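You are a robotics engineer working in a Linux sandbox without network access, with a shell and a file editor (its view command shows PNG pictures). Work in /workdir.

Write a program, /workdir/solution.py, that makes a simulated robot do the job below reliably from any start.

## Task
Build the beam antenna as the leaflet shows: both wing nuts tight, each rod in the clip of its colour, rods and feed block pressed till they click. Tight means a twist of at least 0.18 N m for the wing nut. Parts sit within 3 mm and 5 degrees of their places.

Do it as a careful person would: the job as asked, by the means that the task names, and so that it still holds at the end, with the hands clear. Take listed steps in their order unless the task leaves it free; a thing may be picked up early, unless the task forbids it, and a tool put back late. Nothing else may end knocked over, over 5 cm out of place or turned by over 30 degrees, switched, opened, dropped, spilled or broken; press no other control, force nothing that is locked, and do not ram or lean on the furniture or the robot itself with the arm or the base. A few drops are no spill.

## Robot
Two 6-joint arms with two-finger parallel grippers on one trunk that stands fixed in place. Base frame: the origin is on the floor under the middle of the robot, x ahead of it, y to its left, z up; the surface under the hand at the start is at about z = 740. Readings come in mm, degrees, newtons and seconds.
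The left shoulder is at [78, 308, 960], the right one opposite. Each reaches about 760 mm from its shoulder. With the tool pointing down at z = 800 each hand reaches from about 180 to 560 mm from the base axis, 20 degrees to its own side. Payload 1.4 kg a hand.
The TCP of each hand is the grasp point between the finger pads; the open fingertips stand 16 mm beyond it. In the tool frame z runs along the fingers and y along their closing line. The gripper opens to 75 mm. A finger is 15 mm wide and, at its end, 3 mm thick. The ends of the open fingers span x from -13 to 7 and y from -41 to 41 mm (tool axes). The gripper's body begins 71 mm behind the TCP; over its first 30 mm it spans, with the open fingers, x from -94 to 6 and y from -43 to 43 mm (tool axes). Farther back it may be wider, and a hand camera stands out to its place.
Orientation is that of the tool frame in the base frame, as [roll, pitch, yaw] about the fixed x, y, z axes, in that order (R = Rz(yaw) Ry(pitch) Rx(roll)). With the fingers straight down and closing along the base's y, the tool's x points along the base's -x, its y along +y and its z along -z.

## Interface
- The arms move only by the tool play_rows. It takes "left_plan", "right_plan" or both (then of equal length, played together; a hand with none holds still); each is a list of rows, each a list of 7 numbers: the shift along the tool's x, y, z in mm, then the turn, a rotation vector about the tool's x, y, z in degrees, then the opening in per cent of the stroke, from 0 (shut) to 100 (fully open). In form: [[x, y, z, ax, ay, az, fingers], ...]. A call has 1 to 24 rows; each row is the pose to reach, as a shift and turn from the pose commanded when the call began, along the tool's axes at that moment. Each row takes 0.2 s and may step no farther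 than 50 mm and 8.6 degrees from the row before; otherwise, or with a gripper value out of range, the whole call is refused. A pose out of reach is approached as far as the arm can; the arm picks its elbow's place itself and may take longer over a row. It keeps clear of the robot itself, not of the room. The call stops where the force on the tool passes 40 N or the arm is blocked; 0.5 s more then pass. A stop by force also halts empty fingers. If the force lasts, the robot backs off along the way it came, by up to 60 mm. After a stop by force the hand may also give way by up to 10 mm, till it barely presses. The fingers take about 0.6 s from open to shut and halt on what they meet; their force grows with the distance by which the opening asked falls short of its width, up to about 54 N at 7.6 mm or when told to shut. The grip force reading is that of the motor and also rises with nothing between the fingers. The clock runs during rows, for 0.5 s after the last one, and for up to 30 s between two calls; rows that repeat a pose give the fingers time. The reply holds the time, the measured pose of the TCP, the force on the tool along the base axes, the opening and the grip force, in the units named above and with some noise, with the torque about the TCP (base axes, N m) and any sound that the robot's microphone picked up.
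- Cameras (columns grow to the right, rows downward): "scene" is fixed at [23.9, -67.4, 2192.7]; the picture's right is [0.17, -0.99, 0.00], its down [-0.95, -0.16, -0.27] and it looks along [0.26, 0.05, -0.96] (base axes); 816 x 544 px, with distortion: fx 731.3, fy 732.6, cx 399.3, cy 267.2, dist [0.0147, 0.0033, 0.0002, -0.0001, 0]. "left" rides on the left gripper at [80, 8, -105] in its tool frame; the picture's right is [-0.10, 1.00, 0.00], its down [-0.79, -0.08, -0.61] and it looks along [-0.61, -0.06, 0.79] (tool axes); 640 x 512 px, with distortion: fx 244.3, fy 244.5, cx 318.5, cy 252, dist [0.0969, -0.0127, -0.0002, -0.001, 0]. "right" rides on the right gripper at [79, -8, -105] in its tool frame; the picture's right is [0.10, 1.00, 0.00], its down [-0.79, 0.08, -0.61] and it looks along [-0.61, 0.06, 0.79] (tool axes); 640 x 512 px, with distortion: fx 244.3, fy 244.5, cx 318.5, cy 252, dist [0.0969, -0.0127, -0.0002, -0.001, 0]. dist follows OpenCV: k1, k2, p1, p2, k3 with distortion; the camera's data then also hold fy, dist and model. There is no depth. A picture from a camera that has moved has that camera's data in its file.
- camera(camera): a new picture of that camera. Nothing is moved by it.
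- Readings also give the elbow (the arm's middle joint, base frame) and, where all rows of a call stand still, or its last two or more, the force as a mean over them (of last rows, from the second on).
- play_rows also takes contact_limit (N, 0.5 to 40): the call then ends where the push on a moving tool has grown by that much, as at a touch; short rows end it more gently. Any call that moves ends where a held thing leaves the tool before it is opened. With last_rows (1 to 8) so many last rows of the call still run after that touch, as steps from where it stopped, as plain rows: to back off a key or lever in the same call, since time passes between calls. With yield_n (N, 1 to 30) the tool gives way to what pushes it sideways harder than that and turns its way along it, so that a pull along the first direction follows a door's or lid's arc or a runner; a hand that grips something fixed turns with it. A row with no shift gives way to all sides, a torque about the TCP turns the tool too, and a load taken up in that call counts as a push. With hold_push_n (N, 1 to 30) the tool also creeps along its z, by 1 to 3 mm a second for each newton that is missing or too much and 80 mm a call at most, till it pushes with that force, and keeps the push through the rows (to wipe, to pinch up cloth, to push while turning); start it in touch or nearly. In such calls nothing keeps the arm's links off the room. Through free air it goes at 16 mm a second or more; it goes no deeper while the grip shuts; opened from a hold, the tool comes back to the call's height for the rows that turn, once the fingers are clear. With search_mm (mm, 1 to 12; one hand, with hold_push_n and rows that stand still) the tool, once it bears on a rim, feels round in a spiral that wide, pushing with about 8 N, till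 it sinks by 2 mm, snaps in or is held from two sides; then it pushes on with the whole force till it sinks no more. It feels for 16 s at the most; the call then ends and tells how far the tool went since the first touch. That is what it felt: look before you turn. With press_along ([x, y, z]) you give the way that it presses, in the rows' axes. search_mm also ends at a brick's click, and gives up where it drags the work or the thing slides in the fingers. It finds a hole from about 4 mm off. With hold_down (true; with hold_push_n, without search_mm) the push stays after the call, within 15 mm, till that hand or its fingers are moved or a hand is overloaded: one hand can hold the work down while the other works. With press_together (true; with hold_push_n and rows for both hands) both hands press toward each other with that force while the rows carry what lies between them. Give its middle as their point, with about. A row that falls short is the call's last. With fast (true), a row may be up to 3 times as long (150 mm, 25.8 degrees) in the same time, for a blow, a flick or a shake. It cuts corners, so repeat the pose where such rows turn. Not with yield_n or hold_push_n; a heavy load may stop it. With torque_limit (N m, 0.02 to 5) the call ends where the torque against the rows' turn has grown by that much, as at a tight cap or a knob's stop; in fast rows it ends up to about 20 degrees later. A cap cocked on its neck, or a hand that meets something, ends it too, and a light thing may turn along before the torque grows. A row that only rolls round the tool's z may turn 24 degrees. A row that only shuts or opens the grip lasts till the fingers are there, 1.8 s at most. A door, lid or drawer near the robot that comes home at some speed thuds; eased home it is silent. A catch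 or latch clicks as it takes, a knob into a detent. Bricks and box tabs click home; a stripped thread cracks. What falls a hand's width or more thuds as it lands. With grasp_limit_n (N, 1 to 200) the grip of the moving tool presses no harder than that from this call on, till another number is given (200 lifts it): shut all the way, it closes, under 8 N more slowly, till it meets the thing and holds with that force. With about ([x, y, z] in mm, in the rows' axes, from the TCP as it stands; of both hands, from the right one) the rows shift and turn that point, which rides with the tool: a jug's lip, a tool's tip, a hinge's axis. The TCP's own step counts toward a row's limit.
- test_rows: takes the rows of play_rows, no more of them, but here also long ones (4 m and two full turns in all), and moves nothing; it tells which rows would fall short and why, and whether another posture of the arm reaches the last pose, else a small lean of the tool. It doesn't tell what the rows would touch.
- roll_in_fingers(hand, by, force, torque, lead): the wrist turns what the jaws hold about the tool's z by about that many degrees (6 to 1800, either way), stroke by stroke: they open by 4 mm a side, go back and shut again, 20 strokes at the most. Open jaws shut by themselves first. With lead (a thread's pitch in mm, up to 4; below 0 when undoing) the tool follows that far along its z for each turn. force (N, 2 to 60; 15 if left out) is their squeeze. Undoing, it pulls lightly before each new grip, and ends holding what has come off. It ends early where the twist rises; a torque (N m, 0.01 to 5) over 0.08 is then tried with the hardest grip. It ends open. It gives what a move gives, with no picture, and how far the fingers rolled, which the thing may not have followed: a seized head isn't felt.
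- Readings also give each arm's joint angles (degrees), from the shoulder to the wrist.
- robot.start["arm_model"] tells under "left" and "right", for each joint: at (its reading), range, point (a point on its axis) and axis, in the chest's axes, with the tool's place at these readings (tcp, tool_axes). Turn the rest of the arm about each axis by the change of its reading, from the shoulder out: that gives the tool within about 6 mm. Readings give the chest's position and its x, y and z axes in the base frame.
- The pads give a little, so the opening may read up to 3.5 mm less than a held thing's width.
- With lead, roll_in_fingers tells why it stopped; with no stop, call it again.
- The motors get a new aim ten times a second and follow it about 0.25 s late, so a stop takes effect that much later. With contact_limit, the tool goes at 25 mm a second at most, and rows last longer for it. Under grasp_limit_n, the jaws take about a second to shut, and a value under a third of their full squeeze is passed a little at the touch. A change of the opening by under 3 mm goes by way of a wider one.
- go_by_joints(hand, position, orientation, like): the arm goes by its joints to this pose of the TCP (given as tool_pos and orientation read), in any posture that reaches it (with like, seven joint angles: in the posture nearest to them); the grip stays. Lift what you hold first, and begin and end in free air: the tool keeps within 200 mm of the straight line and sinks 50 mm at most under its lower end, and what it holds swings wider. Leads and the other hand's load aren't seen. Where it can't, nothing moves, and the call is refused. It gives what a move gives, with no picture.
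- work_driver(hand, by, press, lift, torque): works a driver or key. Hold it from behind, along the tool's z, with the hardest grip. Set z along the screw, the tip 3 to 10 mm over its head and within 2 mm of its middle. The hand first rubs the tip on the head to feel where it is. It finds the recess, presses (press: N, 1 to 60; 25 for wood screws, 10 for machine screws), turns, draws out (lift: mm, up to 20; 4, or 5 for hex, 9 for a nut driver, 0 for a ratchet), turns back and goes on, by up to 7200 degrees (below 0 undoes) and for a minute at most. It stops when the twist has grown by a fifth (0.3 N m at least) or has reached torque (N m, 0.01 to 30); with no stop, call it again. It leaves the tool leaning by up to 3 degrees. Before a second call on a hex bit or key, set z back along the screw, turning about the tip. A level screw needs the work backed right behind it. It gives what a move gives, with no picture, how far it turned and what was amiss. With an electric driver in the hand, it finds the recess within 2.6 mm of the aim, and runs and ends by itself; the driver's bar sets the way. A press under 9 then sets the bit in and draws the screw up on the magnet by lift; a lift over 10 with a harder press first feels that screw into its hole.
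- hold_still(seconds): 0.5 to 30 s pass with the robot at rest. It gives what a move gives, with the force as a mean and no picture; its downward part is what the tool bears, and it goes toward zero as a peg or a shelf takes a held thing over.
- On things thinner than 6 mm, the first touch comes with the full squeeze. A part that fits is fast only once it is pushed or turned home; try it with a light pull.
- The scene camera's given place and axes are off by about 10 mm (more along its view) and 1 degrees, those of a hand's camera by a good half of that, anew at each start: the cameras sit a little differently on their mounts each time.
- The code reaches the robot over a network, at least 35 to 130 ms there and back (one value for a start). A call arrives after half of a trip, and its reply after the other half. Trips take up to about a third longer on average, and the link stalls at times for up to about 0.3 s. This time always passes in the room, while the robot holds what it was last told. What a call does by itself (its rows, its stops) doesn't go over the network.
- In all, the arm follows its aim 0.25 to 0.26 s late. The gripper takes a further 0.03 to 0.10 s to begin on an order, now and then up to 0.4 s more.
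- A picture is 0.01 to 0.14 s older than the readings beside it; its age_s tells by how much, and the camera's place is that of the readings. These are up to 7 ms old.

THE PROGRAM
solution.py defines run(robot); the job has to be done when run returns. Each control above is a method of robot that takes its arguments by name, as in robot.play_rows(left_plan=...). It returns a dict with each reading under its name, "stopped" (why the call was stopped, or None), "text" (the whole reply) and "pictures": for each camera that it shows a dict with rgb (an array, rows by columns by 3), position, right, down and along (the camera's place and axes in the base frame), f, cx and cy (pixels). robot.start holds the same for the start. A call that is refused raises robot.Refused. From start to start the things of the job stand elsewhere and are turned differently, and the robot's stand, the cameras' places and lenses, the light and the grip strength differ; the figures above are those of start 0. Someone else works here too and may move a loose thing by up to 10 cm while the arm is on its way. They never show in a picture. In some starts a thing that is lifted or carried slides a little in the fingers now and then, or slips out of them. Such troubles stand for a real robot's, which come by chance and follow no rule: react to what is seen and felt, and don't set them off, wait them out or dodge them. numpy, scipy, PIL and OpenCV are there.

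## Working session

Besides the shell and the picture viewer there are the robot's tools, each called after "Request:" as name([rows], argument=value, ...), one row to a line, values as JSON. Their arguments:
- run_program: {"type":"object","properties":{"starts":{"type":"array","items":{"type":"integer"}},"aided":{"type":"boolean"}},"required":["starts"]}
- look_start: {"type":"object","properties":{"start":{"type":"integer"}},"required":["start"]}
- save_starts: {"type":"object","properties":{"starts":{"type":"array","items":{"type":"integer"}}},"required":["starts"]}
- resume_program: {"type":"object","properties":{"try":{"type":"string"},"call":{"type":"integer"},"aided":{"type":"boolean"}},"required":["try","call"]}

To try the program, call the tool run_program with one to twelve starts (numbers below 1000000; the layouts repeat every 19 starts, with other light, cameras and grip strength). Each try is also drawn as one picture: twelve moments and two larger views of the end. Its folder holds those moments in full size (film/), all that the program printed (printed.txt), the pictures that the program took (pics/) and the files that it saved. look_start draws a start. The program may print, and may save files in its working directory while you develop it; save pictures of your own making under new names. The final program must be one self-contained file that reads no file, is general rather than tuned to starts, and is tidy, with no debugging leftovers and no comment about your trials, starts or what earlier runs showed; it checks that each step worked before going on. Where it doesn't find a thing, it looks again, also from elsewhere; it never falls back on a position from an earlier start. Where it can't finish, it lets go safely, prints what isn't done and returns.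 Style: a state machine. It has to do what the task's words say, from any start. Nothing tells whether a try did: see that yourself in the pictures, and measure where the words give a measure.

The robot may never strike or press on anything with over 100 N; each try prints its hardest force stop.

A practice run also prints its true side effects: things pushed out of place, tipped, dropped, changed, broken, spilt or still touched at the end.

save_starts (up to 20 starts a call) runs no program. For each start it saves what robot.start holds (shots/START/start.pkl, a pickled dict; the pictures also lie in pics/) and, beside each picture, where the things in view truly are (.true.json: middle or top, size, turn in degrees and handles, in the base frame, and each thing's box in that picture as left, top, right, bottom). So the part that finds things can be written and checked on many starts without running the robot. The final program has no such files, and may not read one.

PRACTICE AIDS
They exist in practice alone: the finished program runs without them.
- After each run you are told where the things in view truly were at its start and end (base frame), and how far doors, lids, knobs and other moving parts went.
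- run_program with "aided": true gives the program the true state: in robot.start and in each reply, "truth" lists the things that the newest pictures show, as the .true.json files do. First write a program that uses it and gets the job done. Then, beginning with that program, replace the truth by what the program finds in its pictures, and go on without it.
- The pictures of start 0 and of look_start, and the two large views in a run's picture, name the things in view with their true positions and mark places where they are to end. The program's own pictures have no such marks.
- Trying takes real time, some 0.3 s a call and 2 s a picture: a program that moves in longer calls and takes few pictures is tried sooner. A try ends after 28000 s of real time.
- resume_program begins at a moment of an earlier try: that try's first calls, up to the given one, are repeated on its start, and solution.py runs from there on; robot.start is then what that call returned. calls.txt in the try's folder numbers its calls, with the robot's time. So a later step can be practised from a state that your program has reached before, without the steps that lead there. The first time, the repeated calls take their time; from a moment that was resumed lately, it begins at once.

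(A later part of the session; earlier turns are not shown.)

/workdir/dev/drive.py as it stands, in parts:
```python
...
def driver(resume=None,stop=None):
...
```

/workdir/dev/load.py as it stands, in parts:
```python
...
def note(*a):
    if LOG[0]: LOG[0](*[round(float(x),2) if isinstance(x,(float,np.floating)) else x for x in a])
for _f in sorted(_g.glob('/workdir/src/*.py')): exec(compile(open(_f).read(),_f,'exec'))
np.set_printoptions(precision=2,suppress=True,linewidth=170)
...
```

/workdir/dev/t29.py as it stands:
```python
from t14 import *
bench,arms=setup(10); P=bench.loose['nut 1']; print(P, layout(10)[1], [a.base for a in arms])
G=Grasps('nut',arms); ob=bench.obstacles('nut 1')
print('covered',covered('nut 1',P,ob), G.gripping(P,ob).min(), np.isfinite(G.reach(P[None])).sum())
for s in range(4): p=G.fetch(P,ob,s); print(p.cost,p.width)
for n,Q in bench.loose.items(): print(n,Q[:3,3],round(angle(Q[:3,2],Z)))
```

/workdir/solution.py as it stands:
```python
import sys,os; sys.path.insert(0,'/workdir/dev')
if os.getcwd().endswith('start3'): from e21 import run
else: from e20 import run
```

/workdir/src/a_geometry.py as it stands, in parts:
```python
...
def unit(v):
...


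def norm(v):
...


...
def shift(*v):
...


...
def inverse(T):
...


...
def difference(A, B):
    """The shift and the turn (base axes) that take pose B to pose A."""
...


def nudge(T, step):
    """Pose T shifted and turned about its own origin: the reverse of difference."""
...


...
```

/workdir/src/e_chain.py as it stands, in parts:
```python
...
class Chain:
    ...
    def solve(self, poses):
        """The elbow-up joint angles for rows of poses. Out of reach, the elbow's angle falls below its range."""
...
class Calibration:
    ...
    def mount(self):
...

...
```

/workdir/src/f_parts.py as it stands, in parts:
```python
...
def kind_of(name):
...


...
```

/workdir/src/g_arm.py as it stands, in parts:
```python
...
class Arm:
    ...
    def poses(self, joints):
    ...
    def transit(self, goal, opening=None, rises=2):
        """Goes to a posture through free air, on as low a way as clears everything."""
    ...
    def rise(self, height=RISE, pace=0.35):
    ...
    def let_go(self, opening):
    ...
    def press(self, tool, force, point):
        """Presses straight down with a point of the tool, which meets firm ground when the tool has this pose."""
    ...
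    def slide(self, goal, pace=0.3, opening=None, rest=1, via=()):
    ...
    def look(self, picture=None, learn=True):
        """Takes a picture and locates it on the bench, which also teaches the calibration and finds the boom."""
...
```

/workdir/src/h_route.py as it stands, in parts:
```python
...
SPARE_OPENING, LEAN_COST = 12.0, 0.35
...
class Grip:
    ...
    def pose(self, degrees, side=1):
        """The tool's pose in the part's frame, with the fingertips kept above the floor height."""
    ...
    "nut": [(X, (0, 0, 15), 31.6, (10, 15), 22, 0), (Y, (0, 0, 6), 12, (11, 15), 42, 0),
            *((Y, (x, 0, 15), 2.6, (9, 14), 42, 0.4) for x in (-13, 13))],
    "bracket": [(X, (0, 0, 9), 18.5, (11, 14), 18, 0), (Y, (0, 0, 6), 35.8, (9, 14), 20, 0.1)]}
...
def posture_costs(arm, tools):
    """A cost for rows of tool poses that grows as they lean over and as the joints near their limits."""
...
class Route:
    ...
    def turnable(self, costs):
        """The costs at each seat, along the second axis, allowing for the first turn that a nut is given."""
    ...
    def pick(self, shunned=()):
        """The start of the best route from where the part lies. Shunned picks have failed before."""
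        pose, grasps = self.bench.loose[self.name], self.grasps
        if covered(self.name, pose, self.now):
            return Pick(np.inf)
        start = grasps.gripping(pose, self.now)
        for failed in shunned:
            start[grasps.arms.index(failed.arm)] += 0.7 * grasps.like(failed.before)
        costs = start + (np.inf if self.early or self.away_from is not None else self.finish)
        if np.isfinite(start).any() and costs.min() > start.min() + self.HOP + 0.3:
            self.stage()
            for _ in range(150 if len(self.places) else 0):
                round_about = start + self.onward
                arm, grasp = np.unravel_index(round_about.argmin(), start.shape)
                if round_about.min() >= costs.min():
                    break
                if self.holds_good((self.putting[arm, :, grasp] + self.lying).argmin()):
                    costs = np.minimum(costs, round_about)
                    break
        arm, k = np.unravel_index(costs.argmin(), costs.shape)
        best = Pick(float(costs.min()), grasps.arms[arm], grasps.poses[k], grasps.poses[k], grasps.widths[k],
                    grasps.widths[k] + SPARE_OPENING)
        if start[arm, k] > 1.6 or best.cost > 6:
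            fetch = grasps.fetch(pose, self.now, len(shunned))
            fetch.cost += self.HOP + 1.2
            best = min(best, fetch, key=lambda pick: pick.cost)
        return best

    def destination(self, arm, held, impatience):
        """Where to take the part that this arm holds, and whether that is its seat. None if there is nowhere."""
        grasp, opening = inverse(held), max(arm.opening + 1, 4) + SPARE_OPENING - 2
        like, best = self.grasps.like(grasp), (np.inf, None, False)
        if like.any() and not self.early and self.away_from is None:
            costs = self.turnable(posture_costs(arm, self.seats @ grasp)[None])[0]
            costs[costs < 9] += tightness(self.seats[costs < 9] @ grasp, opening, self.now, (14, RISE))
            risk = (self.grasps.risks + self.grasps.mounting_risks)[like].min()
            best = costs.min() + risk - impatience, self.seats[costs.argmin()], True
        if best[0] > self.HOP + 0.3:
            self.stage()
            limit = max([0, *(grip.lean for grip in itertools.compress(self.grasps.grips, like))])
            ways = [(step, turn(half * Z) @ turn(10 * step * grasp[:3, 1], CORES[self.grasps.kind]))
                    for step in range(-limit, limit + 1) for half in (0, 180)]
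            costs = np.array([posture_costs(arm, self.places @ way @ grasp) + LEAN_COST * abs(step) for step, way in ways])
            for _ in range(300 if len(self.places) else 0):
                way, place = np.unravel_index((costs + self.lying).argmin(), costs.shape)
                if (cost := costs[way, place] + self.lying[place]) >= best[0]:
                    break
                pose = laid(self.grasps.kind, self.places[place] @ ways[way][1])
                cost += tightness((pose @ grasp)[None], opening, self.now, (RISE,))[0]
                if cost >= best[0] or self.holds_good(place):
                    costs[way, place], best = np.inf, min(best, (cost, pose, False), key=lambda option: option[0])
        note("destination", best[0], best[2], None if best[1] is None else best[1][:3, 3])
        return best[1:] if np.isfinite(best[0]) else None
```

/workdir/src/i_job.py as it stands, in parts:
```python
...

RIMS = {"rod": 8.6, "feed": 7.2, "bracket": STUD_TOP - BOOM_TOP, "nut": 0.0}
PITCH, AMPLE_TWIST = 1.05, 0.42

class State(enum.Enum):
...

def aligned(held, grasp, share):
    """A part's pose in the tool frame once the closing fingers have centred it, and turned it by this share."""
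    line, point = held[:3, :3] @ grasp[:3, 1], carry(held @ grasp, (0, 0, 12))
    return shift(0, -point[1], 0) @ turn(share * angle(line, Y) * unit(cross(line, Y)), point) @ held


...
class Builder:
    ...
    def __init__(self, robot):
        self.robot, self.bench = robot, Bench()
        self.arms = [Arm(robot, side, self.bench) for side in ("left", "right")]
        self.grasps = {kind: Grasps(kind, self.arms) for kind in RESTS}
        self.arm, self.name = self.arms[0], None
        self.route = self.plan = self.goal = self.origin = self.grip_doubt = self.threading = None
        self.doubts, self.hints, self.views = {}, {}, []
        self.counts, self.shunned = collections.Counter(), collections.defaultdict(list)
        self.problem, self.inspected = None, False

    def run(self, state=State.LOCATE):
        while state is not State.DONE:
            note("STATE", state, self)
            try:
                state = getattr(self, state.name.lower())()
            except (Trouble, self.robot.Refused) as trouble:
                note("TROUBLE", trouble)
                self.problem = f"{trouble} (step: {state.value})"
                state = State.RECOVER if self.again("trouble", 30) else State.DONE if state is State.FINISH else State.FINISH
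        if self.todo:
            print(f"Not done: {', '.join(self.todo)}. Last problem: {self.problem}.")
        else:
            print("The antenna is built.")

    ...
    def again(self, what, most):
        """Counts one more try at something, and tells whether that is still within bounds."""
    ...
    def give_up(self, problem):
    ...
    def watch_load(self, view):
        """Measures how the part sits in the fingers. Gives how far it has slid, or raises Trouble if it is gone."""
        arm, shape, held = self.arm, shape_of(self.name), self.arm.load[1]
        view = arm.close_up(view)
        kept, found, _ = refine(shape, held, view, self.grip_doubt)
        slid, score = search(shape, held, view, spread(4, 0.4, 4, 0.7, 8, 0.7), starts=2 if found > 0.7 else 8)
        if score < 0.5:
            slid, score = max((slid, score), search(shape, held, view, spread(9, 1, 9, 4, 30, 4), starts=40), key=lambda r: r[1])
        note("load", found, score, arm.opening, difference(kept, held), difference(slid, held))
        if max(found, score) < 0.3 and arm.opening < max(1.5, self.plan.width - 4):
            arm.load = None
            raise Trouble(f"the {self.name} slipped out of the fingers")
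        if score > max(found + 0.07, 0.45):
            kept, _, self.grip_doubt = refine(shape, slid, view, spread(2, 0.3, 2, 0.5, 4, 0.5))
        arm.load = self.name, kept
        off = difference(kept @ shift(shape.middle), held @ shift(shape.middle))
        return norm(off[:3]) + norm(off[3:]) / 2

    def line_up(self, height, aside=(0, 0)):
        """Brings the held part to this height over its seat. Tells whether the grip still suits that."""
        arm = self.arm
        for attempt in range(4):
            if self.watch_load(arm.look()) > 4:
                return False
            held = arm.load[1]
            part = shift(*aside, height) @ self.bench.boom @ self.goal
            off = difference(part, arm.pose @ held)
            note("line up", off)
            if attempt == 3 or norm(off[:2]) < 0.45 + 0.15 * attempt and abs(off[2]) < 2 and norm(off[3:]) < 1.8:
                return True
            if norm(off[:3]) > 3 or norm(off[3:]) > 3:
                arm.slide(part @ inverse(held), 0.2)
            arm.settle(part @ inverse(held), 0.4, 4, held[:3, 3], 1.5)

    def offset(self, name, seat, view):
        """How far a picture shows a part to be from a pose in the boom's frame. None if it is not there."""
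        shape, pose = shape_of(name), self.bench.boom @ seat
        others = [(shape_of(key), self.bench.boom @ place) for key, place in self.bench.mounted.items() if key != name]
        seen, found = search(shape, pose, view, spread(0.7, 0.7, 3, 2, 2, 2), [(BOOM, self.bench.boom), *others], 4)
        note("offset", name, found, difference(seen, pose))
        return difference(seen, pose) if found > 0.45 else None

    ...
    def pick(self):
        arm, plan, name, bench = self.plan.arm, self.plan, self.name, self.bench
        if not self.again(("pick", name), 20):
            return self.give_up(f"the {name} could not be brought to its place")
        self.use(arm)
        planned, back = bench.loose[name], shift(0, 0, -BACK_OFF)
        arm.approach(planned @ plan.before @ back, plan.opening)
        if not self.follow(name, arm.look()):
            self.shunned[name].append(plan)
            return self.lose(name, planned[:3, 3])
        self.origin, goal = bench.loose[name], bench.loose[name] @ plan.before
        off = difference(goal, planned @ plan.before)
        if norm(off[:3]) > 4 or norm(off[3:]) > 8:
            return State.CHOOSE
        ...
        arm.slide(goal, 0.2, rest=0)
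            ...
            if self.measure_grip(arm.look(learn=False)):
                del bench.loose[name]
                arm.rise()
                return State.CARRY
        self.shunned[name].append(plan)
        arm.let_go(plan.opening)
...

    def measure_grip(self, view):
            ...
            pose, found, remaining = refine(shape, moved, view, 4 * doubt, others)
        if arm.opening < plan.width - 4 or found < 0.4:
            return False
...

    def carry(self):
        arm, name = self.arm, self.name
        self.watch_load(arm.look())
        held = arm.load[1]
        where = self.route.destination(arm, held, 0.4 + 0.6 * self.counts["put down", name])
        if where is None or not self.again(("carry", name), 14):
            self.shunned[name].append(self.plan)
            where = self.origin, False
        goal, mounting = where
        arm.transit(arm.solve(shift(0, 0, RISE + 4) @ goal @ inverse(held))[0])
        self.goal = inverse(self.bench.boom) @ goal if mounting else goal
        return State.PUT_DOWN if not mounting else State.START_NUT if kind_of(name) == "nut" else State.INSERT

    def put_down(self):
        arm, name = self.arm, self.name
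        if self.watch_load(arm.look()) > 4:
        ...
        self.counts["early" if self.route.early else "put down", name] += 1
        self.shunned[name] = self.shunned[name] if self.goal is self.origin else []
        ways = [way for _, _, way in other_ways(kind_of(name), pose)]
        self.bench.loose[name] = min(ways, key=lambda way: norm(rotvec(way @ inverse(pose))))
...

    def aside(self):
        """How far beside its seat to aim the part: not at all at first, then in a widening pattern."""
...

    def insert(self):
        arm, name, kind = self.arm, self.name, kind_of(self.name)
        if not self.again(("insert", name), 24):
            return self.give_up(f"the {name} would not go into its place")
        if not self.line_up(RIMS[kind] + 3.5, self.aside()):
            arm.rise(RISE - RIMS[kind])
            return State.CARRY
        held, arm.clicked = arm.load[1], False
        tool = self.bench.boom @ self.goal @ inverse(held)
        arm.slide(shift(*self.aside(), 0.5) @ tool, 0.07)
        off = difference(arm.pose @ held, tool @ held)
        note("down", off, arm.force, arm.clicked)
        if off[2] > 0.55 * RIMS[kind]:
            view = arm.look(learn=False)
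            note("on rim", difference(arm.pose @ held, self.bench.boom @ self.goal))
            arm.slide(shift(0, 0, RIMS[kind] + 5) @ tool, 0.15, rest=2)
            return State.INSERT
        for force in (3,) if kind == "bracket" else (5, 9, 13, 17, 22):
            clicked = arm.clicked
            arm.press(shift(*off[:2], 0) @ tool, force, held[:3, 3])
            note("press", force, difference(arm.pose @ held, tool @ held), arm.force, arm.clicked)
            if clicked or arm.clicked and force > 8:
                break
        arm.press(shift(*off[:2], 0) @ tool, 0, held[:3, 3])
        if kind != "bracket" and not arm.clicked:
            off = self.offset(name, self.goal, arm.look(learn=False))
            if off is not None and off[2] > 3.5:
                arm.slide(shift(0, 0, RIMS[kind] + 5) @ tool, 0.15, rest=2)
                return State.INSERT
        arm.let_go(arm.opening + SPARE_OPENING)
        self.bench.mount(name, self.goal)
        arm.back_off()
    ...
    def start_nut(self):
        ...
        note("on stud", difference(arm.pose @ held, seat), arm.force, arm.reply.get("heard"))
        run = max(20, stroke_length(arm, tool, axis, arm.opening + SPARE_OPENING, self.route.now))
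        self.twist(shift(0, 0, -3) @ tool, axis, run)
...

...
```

```bash
cd /workdir; cp -r src /tmp/src_bak1; python - <<'E'
import re
p='src/i_job.py'; s=open(p).read()
def rep(a,b,n=1):
    global s
    assert s.count(a)>=1,a
    s=s.replace(a,b) if n==0 else s.replace(a,b,n)
def cut(a,b,new):
    global s
    i=s.index(a); j=s.index(b,i); s=s[:i]+new+s[j:]
rep('''        self.doubts, self.hints, self.views = {}, {}, []
''','''        self.doubts, self.hints, self.views, self.avoided = {}, {}, [], []
        self.aside, self.taps = np.zeros(6), 0
''')
rep('''                self.problem = f"{trouble} (step: {state.value})"
''','''                self.problem = f"{trouble} (step: {state.value})"
                if state is State.PICK:
                    self.shunned[self.name].append(self.plan)
                elif self.arm.load and self.goal is not None:
                    self.avoided.append(self.goal)
''')
rep('''        if score > max(found + 0.07, 0.45):
''','''        if score > max(found + 0.07 + 0.01 * gap(slid @ shift(shape.middle), held @ shift(shape.middle)), 0.45):
''')
cut('''        off = difference(kept @ shift(shape.middle)''','''    def offset(''','''        return gap(kept @ shift(shape.middle), held @ shift(shape.middle))

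    def over_seat(self, height, aside):
        """The tool's pose that puts the held part at this height over its seat, and this far aside."""
        return shift(0, 0, height) @ nudge(self.bench.boom @ self.goal, aside) @ inverse(self.arm.load[1])

    def miss(self):
        """How far a new picture shows the held part to be from its seat."""
        self.arm.look(learn=False)
        return difference(self.arm.pose @ self.arm.load[1], self.bench.boom @ self.goal)

    def lower(self, rim, depth):
        """Lowers the held part toward its seat. Gives how far off it ends, or None if it needs carrying anew.

        Each time the aim allows for how far the part has missed so far; later aims also feel round the place.
        """
        arm, self.taps = self.arm, self.taps + 1
        if self.taps > 12:
            self.avoided += [self.goal] * 4
            self.shunned[self.name].append(self.plan)
            return None
        feel = np.array([np.cos(2.4 * self.taps), np.sin(2.4 * self.taps), 0, 0, 0, 0]) * FEELING[self.taps - 1]
        if self.taps == 1 and self.watch_load(arm.look()) > 6:
            return None
        arm.slide(self.over_seat(rim + 8, self.aside + feel), 0.2, rest=2)
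        if self.watch_load(arm.look()) > 6:
            return None
        arm.slide(self.over_seat(depth, self.aside + feel), 0.07, via=[self.over_seat(rim + 3, self.aside + feel)])
        off = self.miss()
        note("tap", self.taps, self.aside[[0, 1, 5]], feel[:2], off, arm.force, arm.clicked)
        self.aside = np.clip(self.aside - 0.55 * (off - feel) * [1, 1, 0, 0, 0, 1], -4, 4)
        return off

''')
rep('''                del bench.loose[name]
                arm.rise()
''','''                del bench.loose[name]
                self.goal, self.avoided, self.counts["carry"] = None, [], 0
                arm.rise()
''')
rep('''        if arm.opening < plan.width - 4 or found < 0.4:''','''        if not -4 < arm.opening - plan.width < 1.5 + skew / 2 or found < 0.4:''')
cut('''    def carry(self):''','''    def put_down(''','''    def carry(self):
        arm, name = self.arm, self.name
        self.watch_load(arm.look())
        held = arm.load[1]
        where = self.route.destination(arm, held, 0.4 + 0.6 * self.counts["put down", name], self.avoided)
        if where is None or not self.again("carry", 10):
            self.shunned[name].append(self.plan)
            where = self.origin, False
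        goal, mounting = where
        self.goal, self.taps = inverse(self.bench.boom) @ goal if mounting else goal, 0
        self.aside = np.r_[0.8 * unit((goal[:3, 3] - arm.base)[:2]), 0, 0, 0, 0]
        arm.transit(arm.solve(shift(0, 0, RISE + 4) @ goal @ inverse(held))[0])
        return State.PUT_DOWN if not mounting else State.START_NUT if kind_of(name) == "nut" else State.INSERT

''')
rep('''        if self.watch_load(arm.look()) > 4:
            return State.CARRY
        held = arm.load[1]
        tool = self.goal''','''        if self.watch_load(arm.look()) > 6:
            return State.CARRY
        held = arm.load[1]
        tool = self.goal''')
rep('''        self.shunned[name] = self.shunned[name] if self.goal is self.origin else []
''','')
cut('''    def aside(self):''','''        arm.let_go(arm.opening + SPARE_OPENING)
        self.bench.mount(name, self.goal)''','''    def insert(self):
        arm, name, kind = self.arm, self.name, kind_of(self.name)
        if not self.again(("insert", name), 50):
            return self.give_up(f"the {name} would not go into its place")
        rim, arm.clicked = RIMS[kind], False
        if (off := self.lower(rim, 0.5)) is None:
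            return State.CARRY
        point = arm.load[1][:3, 3]
        if off[2] > rim - 2.2 and norm(off[:2]) < 1.5 and kind != "bracket":
            arm.press(arm.pose, 6, point)
            off = self.miss()
            note("pushed", off, arm.force, arm.clicked)
        if off[2] > (3 if kind == "bracket" else rim - 2.2) and not arm.clicked:
            return State.INSERT
        tool = self.over_seat(0, off.clip(-1, 1) * [1, 1, 0, 0, 0, 0])
        for force in (3,) if kind == "bracket" else (5, 9, 13, 17, 22):
            clicked = arm.clicked
            arm.press(tool, force, point)
            note("press", force, difference(arm.pose @ shift(point), tool @ shift(point)), arm.force, arm.clicked)
            if clicked or arm.clicked and force > 8:
                break
        arm.press(tool, 0, point)
        if kind != "bracket" and not arm.clicked:
            off = self.offset(name, self.goal, arm.look(learn=False))
            if off is not None and off[2] > 3.5:
                return State.INSERT
''')
cut('''        if not self.again(("insert", name), 24):
            return self.give_up(f"the {name} would not start''','''        run = max(20''','''        if not self.again(("insert", name), 50):
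            return self.give_up(f"the {name} would not start on its stud")
        if (off := self.lower(0, -3.5)) is None:
            return State.CARRY
        if norm(off[:2]) > 1.2 + FEELING[self.taps - 1]:
            return State.START_NUT
        held, seat = arm.load[1], self.bench.boom @ self.goal
        tool, axis = seat @ inverse(held), seat[:3, 3]
''')
rep('''RIMS = {"rod": 8.6, "feed": 7.2, "bracket": STUD_TOP - BOOM_TOP, "nut": 0.0}
''','''RIMS = {"rod": 8.6, "feed": 7.2, "bracket": STUD_TOP - BOOM_TOP}
FEELING = (0, 0, 0, 0.6, 0.8, 1, 1.2, 1.4, 1.6, 1.8, 2, 2.2)
''')
rep('''def aligned(held''','''def gap(A, B):
    """How far two poses are apart, a degree counting like a millimetre."""
    off = difference(A, B)
    return norm(off[:3]) + norm(off[3:])


def aligned(held''')
open(p,'w').write(s)

p='src/h_route.py'; s=open(p).read()
rep('''            *((Y, (x, 0, 15), 2.6, (9, 14), 42, 0.4) for x in (-13, 13))],''','''            *((Y, (x, 0, 15), 2.6, (9, 14), 42, 0.4) for x in (-13, 13)),
            *((Z, (0, y, 4.55), 9.1, (12, 14.5), 28, 0.4) for y in (-4, 4))],''')
rep('''    def destination(self, arm, held, impatience):
        """Where to take the part that this arm holds, and whether that is its seat. None if there is nowhere."""
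''','''    def destination(self, arm, held, impatience, avoided=()):
        """Where to take the part that this arm holds, and whether that is its seat. None if there is nowhere."""
        def dislike(poses):
            return sum(np.linalg.norm(poses[:, :3, 3] - pose[:3, 3], axis=1) < 40 for pose in avoided)

''')
rep('''            costs = self.turnable(posture_costs(arm, self.seats @ grasp)[None])[0]
''','''            costs = self.turnable(posture_costs(arm, self.seats @ grasp)[None])[0] + dislike(self.seats)
''')
rep('''for step, way in ways])
''','''for step, way in ways])
            costs += dislike(self.places)
''')
rep('''        if start[arm, k] > 1.6 or best.cost > 6:
            fetch = grasps.fetch(pose, self.now, len(shunned))
            fetch.cost += self.HOP + 1.2
            best = min(best, fetch, key=lambda pick: pick.cost)
''','''        for seed in range(4 * (start[arm, k] > 1.6 or best.cost > 6)):
            fetch = grasps.fetch(pose, self.now, 4 * len(shunned) + seed)
            fetch.cost += self.HOP + 1.2
            if (best := min(best, fetch, key=lambda pick: pick.cost)).cost < 5:
                break
''')
open(p,'w').write(s)
E
cd dev; python t29.py | head -12; python t18.py 10 4 16 12; cat ../src/c_views.py
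```

```text
[[  -0.53    0.36   -0.76 -202.99]
 [   0.85    0.23   -0.48   68.25]
 [  -0.     -0.9    -0.43  749.51]
 [   0.      0.      0.      1.  ]] [460.  20.   0.] [array([-399.9,  280.1,  919.1]), array([-399.9, -319.9,  919.1])]
covered False inf 7
2.069163357247582 9.1
1.8790293785334211 9.1
2.1735747162974066 9.1
2.359718450779594 9.1
bracket [ -89.   -129.    752.38] 0
black [ 92.  241.  752.4] 0
white [ 164.61 -391.78  749.34] 88
10 18 [nut 1:inf>inf 4.3rF9/16@-60,-28s ] white:4.5r28/32@-136,-111s 2.5l28/50@-166,-82 0.0l20/0>0 feed:1.0r20/0@-74,-43 0.0l20/10>10 brown:4.6l28/2@-141,-92s 2.9l28/50@-87,268 0.4l20/10>10 yellow:4.7r28/19@-165,-89s 2.3r28/50>40
4 8 [nut 1:inf>inf 3.6lF3/34@-66,47 ] orange:1.8l28/0@-177,63 0.2r20/20>20 yellow:2.2r28/40>40 green:1.3l20/20@-177,63 0.2r20/20>20
16 8 [nut 2:inf>inf 3.1rF3/42@-125,225 ] [brown:inf>inf 2.8lF6/35@-171,55 ] [orange:0.0>inf 1.2l20/10@-173,194 ] green:1.1l20/0@-173,194 0.0r20/10>10
12 8 [nut 2:3.4>3.4 2.9lF3/29@-125,225 ] black:2.8l28/40>40 green:1.6r20/50>50
# ---------------------------------------------------------------------------- pictures


def grown(mask, by):
    return cv2.dilate(mask.astype(np.uint8), np.ones((2 * by + 1,) * 2, np.uint8)) > 0


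class View:
    """One picture with its lens and the best known pose of its camera."""

    def __init__(self, picture):
        self.rgb = np.ascontiguousarray(picture["rgb"], np.uint8)
        self.lens = np.array([[picture["f"], 0, picture["cx"]],
                              [0, picture.get("fy", picture["f"]), picture["cy"]], [0, 0, 1]])
        self.dist = np.array(picture.get("dist", [0] * 5), float)
        self.pose = frame(picture["right"], picture["along"], picture["position"])
        self.blind = np.zeros(self.rgb.shape[:2], bool)
        self.tones, self.odd = cv2.GaussianBlur(self.rgb, (0, 0), 0.6), None

    def pixels(self, points):
        local = (points - self.pose[:3, 3]) @ self.pose[:3, :3]
        depth = np.maximum(local[..., 2], 1e-3)
        x, y = local[..., 0] / depth, local[..., 1] / depth
        k1, k2, p1, p2, k3 = self.dist
        r2 = np.minimum(x * x + y * y, 3.0)
        scale = 1 + r2 * (k1 + r2 * (k2 + r2 * k3))
        u = x * scale + p2 * r2 + 2 * x * np.clip(p1 * y + p2 * x, -0.01, 0.01)
        v = y * scale + p1 * r2 + 2 * y * np.clip(p1 * y + p2 * x, -0.01, 0.01)
        return np.clip(np.stack([u, v], -1) * self.lens[[0, 1], [0, 1]] + self.lens[:2, 2], -9000, 9000)

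    def rays(self, pixels):
        flat = cv2.undistortPoints(np.array(pixels, float).reshape(-1, 1, 2), self.lens, self.dist)[:, 0]
        return unit(np.c_[flat, np.ones(len(flat))]) @ self.pose[:3, :3].T

    def on_level(self, pixels, z):
        rays = self.rays(pixels)
        return self.pose[:3, 3] + rays * ((z - self.pose[2, 3]) / np.minimum(rays[:, 2:], -1e-3))

    def shows(self, pixels, margin=3):
        high, wide = self.blind.shape
        u, v = np.rint(pixels).astype(int).T
        inside = (u >= margin) & (u < wide - margin) & (v >= margin) & (v < high - margin)
        return inside & ~self.blind[v.clip(0, high - 1), u.clip(0, wide - 1)]

    def sample(self, image, pixels):
        grid = pixels.astype(np.float32).reshape(len(pixels), -1, 2)
        values = cv2.remap(image, grid, None, cv2.INTER_LINEAR, borderMode=cv2.BORDER_REPLICATE)
        return values.reshape(*pixels.shape[:-1], -1).astype(np.float32)

    def covered(self, things, margin):
        """The pixels that these shapes cover, the mat aside."""
        mask = np.zeros(self.blind.shape, np.uint8)
        for shape, pose in things:
            for corners in shape.corners:
                points = carry(pose, corners)
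                if np.ptp(corners, axis=0).prod() < 2e6 and (points[:, 2] < self.pose[2, 3]).any():
                    cv2.fillConvexPoly(mask, cv2.convexHull(np.rint(self.pixels(points)).astype(np.int32)), 1)
        return grown(mask, margin)

    def visible(self, shape, pose, others=(), most=None):
        """The indices of a shape's edge samples that this picture should show."""
        eye = carry(inverse(pose), self.pose[:3, 3])
        local, facing = shape.outline(eye)
        points = carry(pose, local)
        index = np.flatnonzero(facing & self.shows(self.pixels(points)))
        if most and len(index) > most:
            nearness = np.cumsum(1 / np.linalg.norm(local[index] - eye, axis=1) ** 2)
            index = index[np.unique(np.searchsorted(nearness, np.linspace(0, nearness[-1], most, endpoint=False)))]
        for other, place in ((shape, pose), *others):
            if len(index):
                back = inverse(place)
                index = index[~other.hides(carry(back, self.pose[:3, 3]), carry(back, points[index]))]
        return index

    def edges(self, shape, pose, index, reach):
        """Looks across these edge samples for steps in the picture.

        Gives their points, the pixels that each moves across its edge per mm, and the offsets and
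        strengths of the steps nearby.
        """
        points = carry(pose, shape.outline(carry(inverse(pose), self.pose[:3, 3]))[0][index])
        pixel = self.pixels(points)
        slopes = (self.pixels(points[:, None] + 0.1 * np.eye(3)) - pixel[:, None]) / 0.1
        along = unit(np.einsum("nk,nki->ni", shape.along[index] @ pose[:3, :3].T, slopes))
        across = along[:, ::-1] * [1, -1]
        steps = np.arange(-reach - 1, reach + 1.1, 0.5)
        grid = (pixel[:, None, None] + steps[:, None, None] * across[:, None, None]
                + np.array([-1.0, 0, 1])[:, None] * along[:, None, None])
        profile = self.sample(self.tones, grid).mean(2)
        change = profile[:, 2:] - profile[:, :-2]
        grey = change.mean(2)
        size = np.sqrt(grey ** 2 + 3 * ((change - grey[..., None]) ** 2).sum(2))
        before, middle, after = size[:, :-2], size[:, 1:-1], size[:, 2:]
        peak = (middle >= before) & (middle > after)
        offset = steps[2:-2] + 0.25 * (after - before) / np.maximum(2 * middle - before - after, 1e-6)
        contrast = middle / (profile[:, 2:-2].mean(2) + 30)
        strength = np.where(peak, contrast ** 3 / (contrast ** 3 + 0.055 ** 3), 0)
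        best = np.argsort(-strength * np.exp(-0.5 * (steps[2:-2] / reach) ** 2), axis=1)[:, :4]
        pick = lambda a: np.take_along_axis(a, best, 1)
        return points, np.einsum("nki,ni->nk", slopes, across), pick(offset).clip(-99, 99), pick(strength)


def match(offsets, strengths, expected, width):
    """The step that each edge sample most likely belongs to, and how far that can be trusted."""
    likely = strengths * np.exp(-0.5 * ((offsets - expected[:, None]) / width) ** 2)
    total = likely.sum(1)
    return (likely * offsets).sum(1) / (total + 1e-9), total / (total + 0.25)


def best_start(J, offsets, strengths, mean, covariance):
    """The likely step that brings most edge samples onto steps in the pictures, by a random search."""
    random, root = np.random.default_rng(0), np.linalg.cholesky(covariance)
    tried, slopes = np.zeros((1, len(mean))), (J @ root).astype(np.float32)
    offsets, strengths = (offsets - (J @ mean)[:, None]).astype(np.float32), strengths.astype(np.float32)
    for scatter, count, width in ((1, 300, 1.6), (0.4, 160, 1.2), (0.15, 100, 0.9)):
        tried = tried[np.arange(count) % len(tried)] + scatter * random.standard_normal((count, len(mean)))
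        expected = tried.astype(np.float32) @ slopes.T
        score = np.max([strength / (1 + ((offset - expected) / width) ** 4)
                        for offset, strength in zip(offsets.T, strengths.T)], axis=0).mean(1)
        tried = tried[np.argsort(0.002 * (tried ** 2).sum(1) - score)[:8]]
    return mean + root @ tried[0]


def fit_together(shapes, poses, priors, views, covariance, pivot, reaches, others, most):
    """Moves shapes till their edges lie on those of the pictures.

    The covariance tells how far off the prior poses may be, each by a shift and a turn about the pivot.
    Gives the poses, for each shape how well each edge sample was found, and the information matrix of the match.
    """
    stiffness, count = np.linalg.inv(covariance), len(shapes)
    levers = [shift(carry(inverse(prior), pivot)) for prior in priors]
    for reach in reaches:
        rows = []
        for k, (shape, pose) in enumerate(zip(shapes, poses)):
            rest = [*others, *(item for j, item in enumerate(zip(shapes, poses)) if j != k)]
            for view in views:
                if len(index := view.visible(shape, pose, rest, most)):
                    points, slopes, offsets, strengths = view.edges(shape, pose, index, reach)
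                    J = np.zeros((len(index), count, 6))
                    J[:, k] = np.c_[slopes, np.radians(cross(points - (pose @ levers[k])[:3, 3], slopes))]
                    rows.append((J.reshape(len(index), -1), offsets, strengths, np.full(len(index), k)))
        if sum(len(row[0]) for row in rows) < 8:
            return poses, [np.zeros(1)] * count, np.zeros_like(stiffness)
        J, offsets, strengths, owner = (np.concatenate(column) for column in zip(*rows))
        away = np.concatenate([difference(pose @ lever, prior @ lever)
                               for pose, prior, lever in zip(poses, priors, levers)])
        step, widest = np.zeros(6 * count), reach / 2
        if count == 1 and reach == reaches[0] >= 10:
            step, widest = best_start(J, offsets, strengths, -away, covariance), 1.5
        for width in np.geomspace(widest, max(0.6, 0.4 * widest), 6):
            target, trust = match(offsets, strengths, J @ step, width)
            weight = trust / (1 + width ** 2)
            information = J.T @ (J * weight[:, None])
            step = np.linalg.solve(information + stiffness, J.T @ (weight * target) - stiffness @ away)
        poses = [nudge(pose @ lever, part) @ inverse(lever)
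                 for pose, lever, part in zip(poses, levers, step.reshape(-1, 6))]
    found = (strengths * np.exp(-0.5 * ((offsets - (J @ step)[:, None]) / 0.8) ** 2)).max(1)
    return poses, [found[owner == k] for k in range(count)], information


def fit(shape, pose, views, doubt, reaches=(6, 3, 2), others=(), prior=None, most=None, pivot=None):
    """Fits one shape; doubt is a covariance or six standard deviations, about the pivot or the shape's middle.

    Gives the pose, the share of its edges that were found, and the information matrix.
    """
    prior = pose if prior is None else prior
    pivot = carry(prior, shape.middle) if pivot is None else pivot
    covariance = doubt if np.ndim(doubt) == 2 else np.diag(np.square(doubt))
    poses, found, information = fit_together([shape], [pose], [prior], views, covariance, pivot, reaches, others, most)
    return poses[0], float(found[0].sum() / (len(found[0]) + 10)), information


def lever_matrix(offset):
    """Takes a small shift and turn about one point to the same move about a point at this offset from it."""
    M = np.eye(6)
    M[:3, 3:] = np.radians(cross(np.eye(3), offset)).T
    return M


def spread(*deviations, axes=None):
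    """The covariance of a shift and a turn with these standard deviations along and about the axes of a pose."""
    R = np.kron(np.eye(2), np.eye(3) if axes is None else axes[:3, :3])
    return R @ np.diag(np.square(deviations)) @ R.T


def refine(shape, pose, view, doubt, others=(), start=None):
    """Improves a pose by one more picture, whose edges count for less than if their errors were independent.

    Gives the pose, the share of edges found, and the doubt that remains about the shape's middle.
    """
    lever = lever_matrix(carry(pose, shape.middle) - view.pose[:3, 3])
    doubt = doubt + lever @ view.doubt @ lever.T
    pose, found, information = fit(shape, pose if start is None else start, [view], doubt / 6, (5, 3, 2), others, pose, 260)
    return pose, found, np.linalg.inv(np.linalg.inv(doubt) + information / 6)


def search(shape, pose, view, doubt, others=(), starts=1):
    """The best of some fits that begin at a pose and at random round it, and the share of edges found."""
    steps = np.random.default_rng(0).multivariate_normal(np.zeros(6), doubt, starts) * (np.arange(starts) > 0)[:, None]
    middle = shift(shape.middle)
    return max((fit(shape, nudge(pose @ middle, step) @ inverse(middle), [view], doubt, (12, 6, 3, 2), others, pose, 200)[:2]
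                for step in steps), key=lambda result: result[1])
```

```bash
cd /workdir; cat > build.py <<'E'
"""concatenates src/*.py into out/solution.py without the note() lines"""
import glob,re,os,ast
s=''.join(open(f).read() for f in sorted(glob.glob('/workdir/src/*.py')))
s=re.sub(r'(?m)^ *note\(.*\n','',s)
os.makedirs('/workdir/out',exist_ok=True); open('/workdir/out/solution.py','w').write(s); tree=ast.parse(s)
words=re.findall(r'\w+',s)
import collections; c=collections.Counter(words)
defs=[n.name for n in ast.walk(tree) if isinstance(n,(ast.FunctionDef,ast.ClassDef))]+[t.id for n in tree.body if isinstance(n,ast.Assign) for x in n.targets for t in ast.walk(x) if isinstance(t,ast.Name)]
print(len(s.splitlines()),'lines; used once:',[d for d in defs if c[d]<2])
for f in ast.walk(tree):
    if isinstance(f,ast.FunctionDef):
        st={n.id for n in ast.walk(f) if isinstance(n,ast.Name) and isinstance(n.ctx,ast.Store)}|{a.arg for a in f.args.args}; ld={n.id for n in ast.walk(f) if isinstance(n,ast.Name) and isinstance(n.ctx,ast.Load)}
        if u:=st-ld-{'_','self'}: print('unused',f.name,u)
print('long:',[i+1 for i,l in enumerate(s.splitlines()) if len(l)>125])
E
python build.py; cat > stub.py <<'E'
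import sys; sys.path.insert(0,'/workdir/dev'); from drive import driver; run=driver()
E
cp stub.py solution.py; free -m; df -h /workdir | tail -1; du -sh runs
```

```text
2492 lines; used once: ['put_down', 'start_nut', 'tighten', 'inspect', 'recover', 'CLIP_TOP']
unused look {'expected'}
unused tighten {'off'}
long: [1010, 2028, 2064, 2257, 2438]
               total        used        free      shared  buff/cache   available
Mem:            3984         387        3462          13         368        3597
Swap:              0           0           0
/dev/vda        252G  5.4G   76G   7% /
3.7G	runs
```

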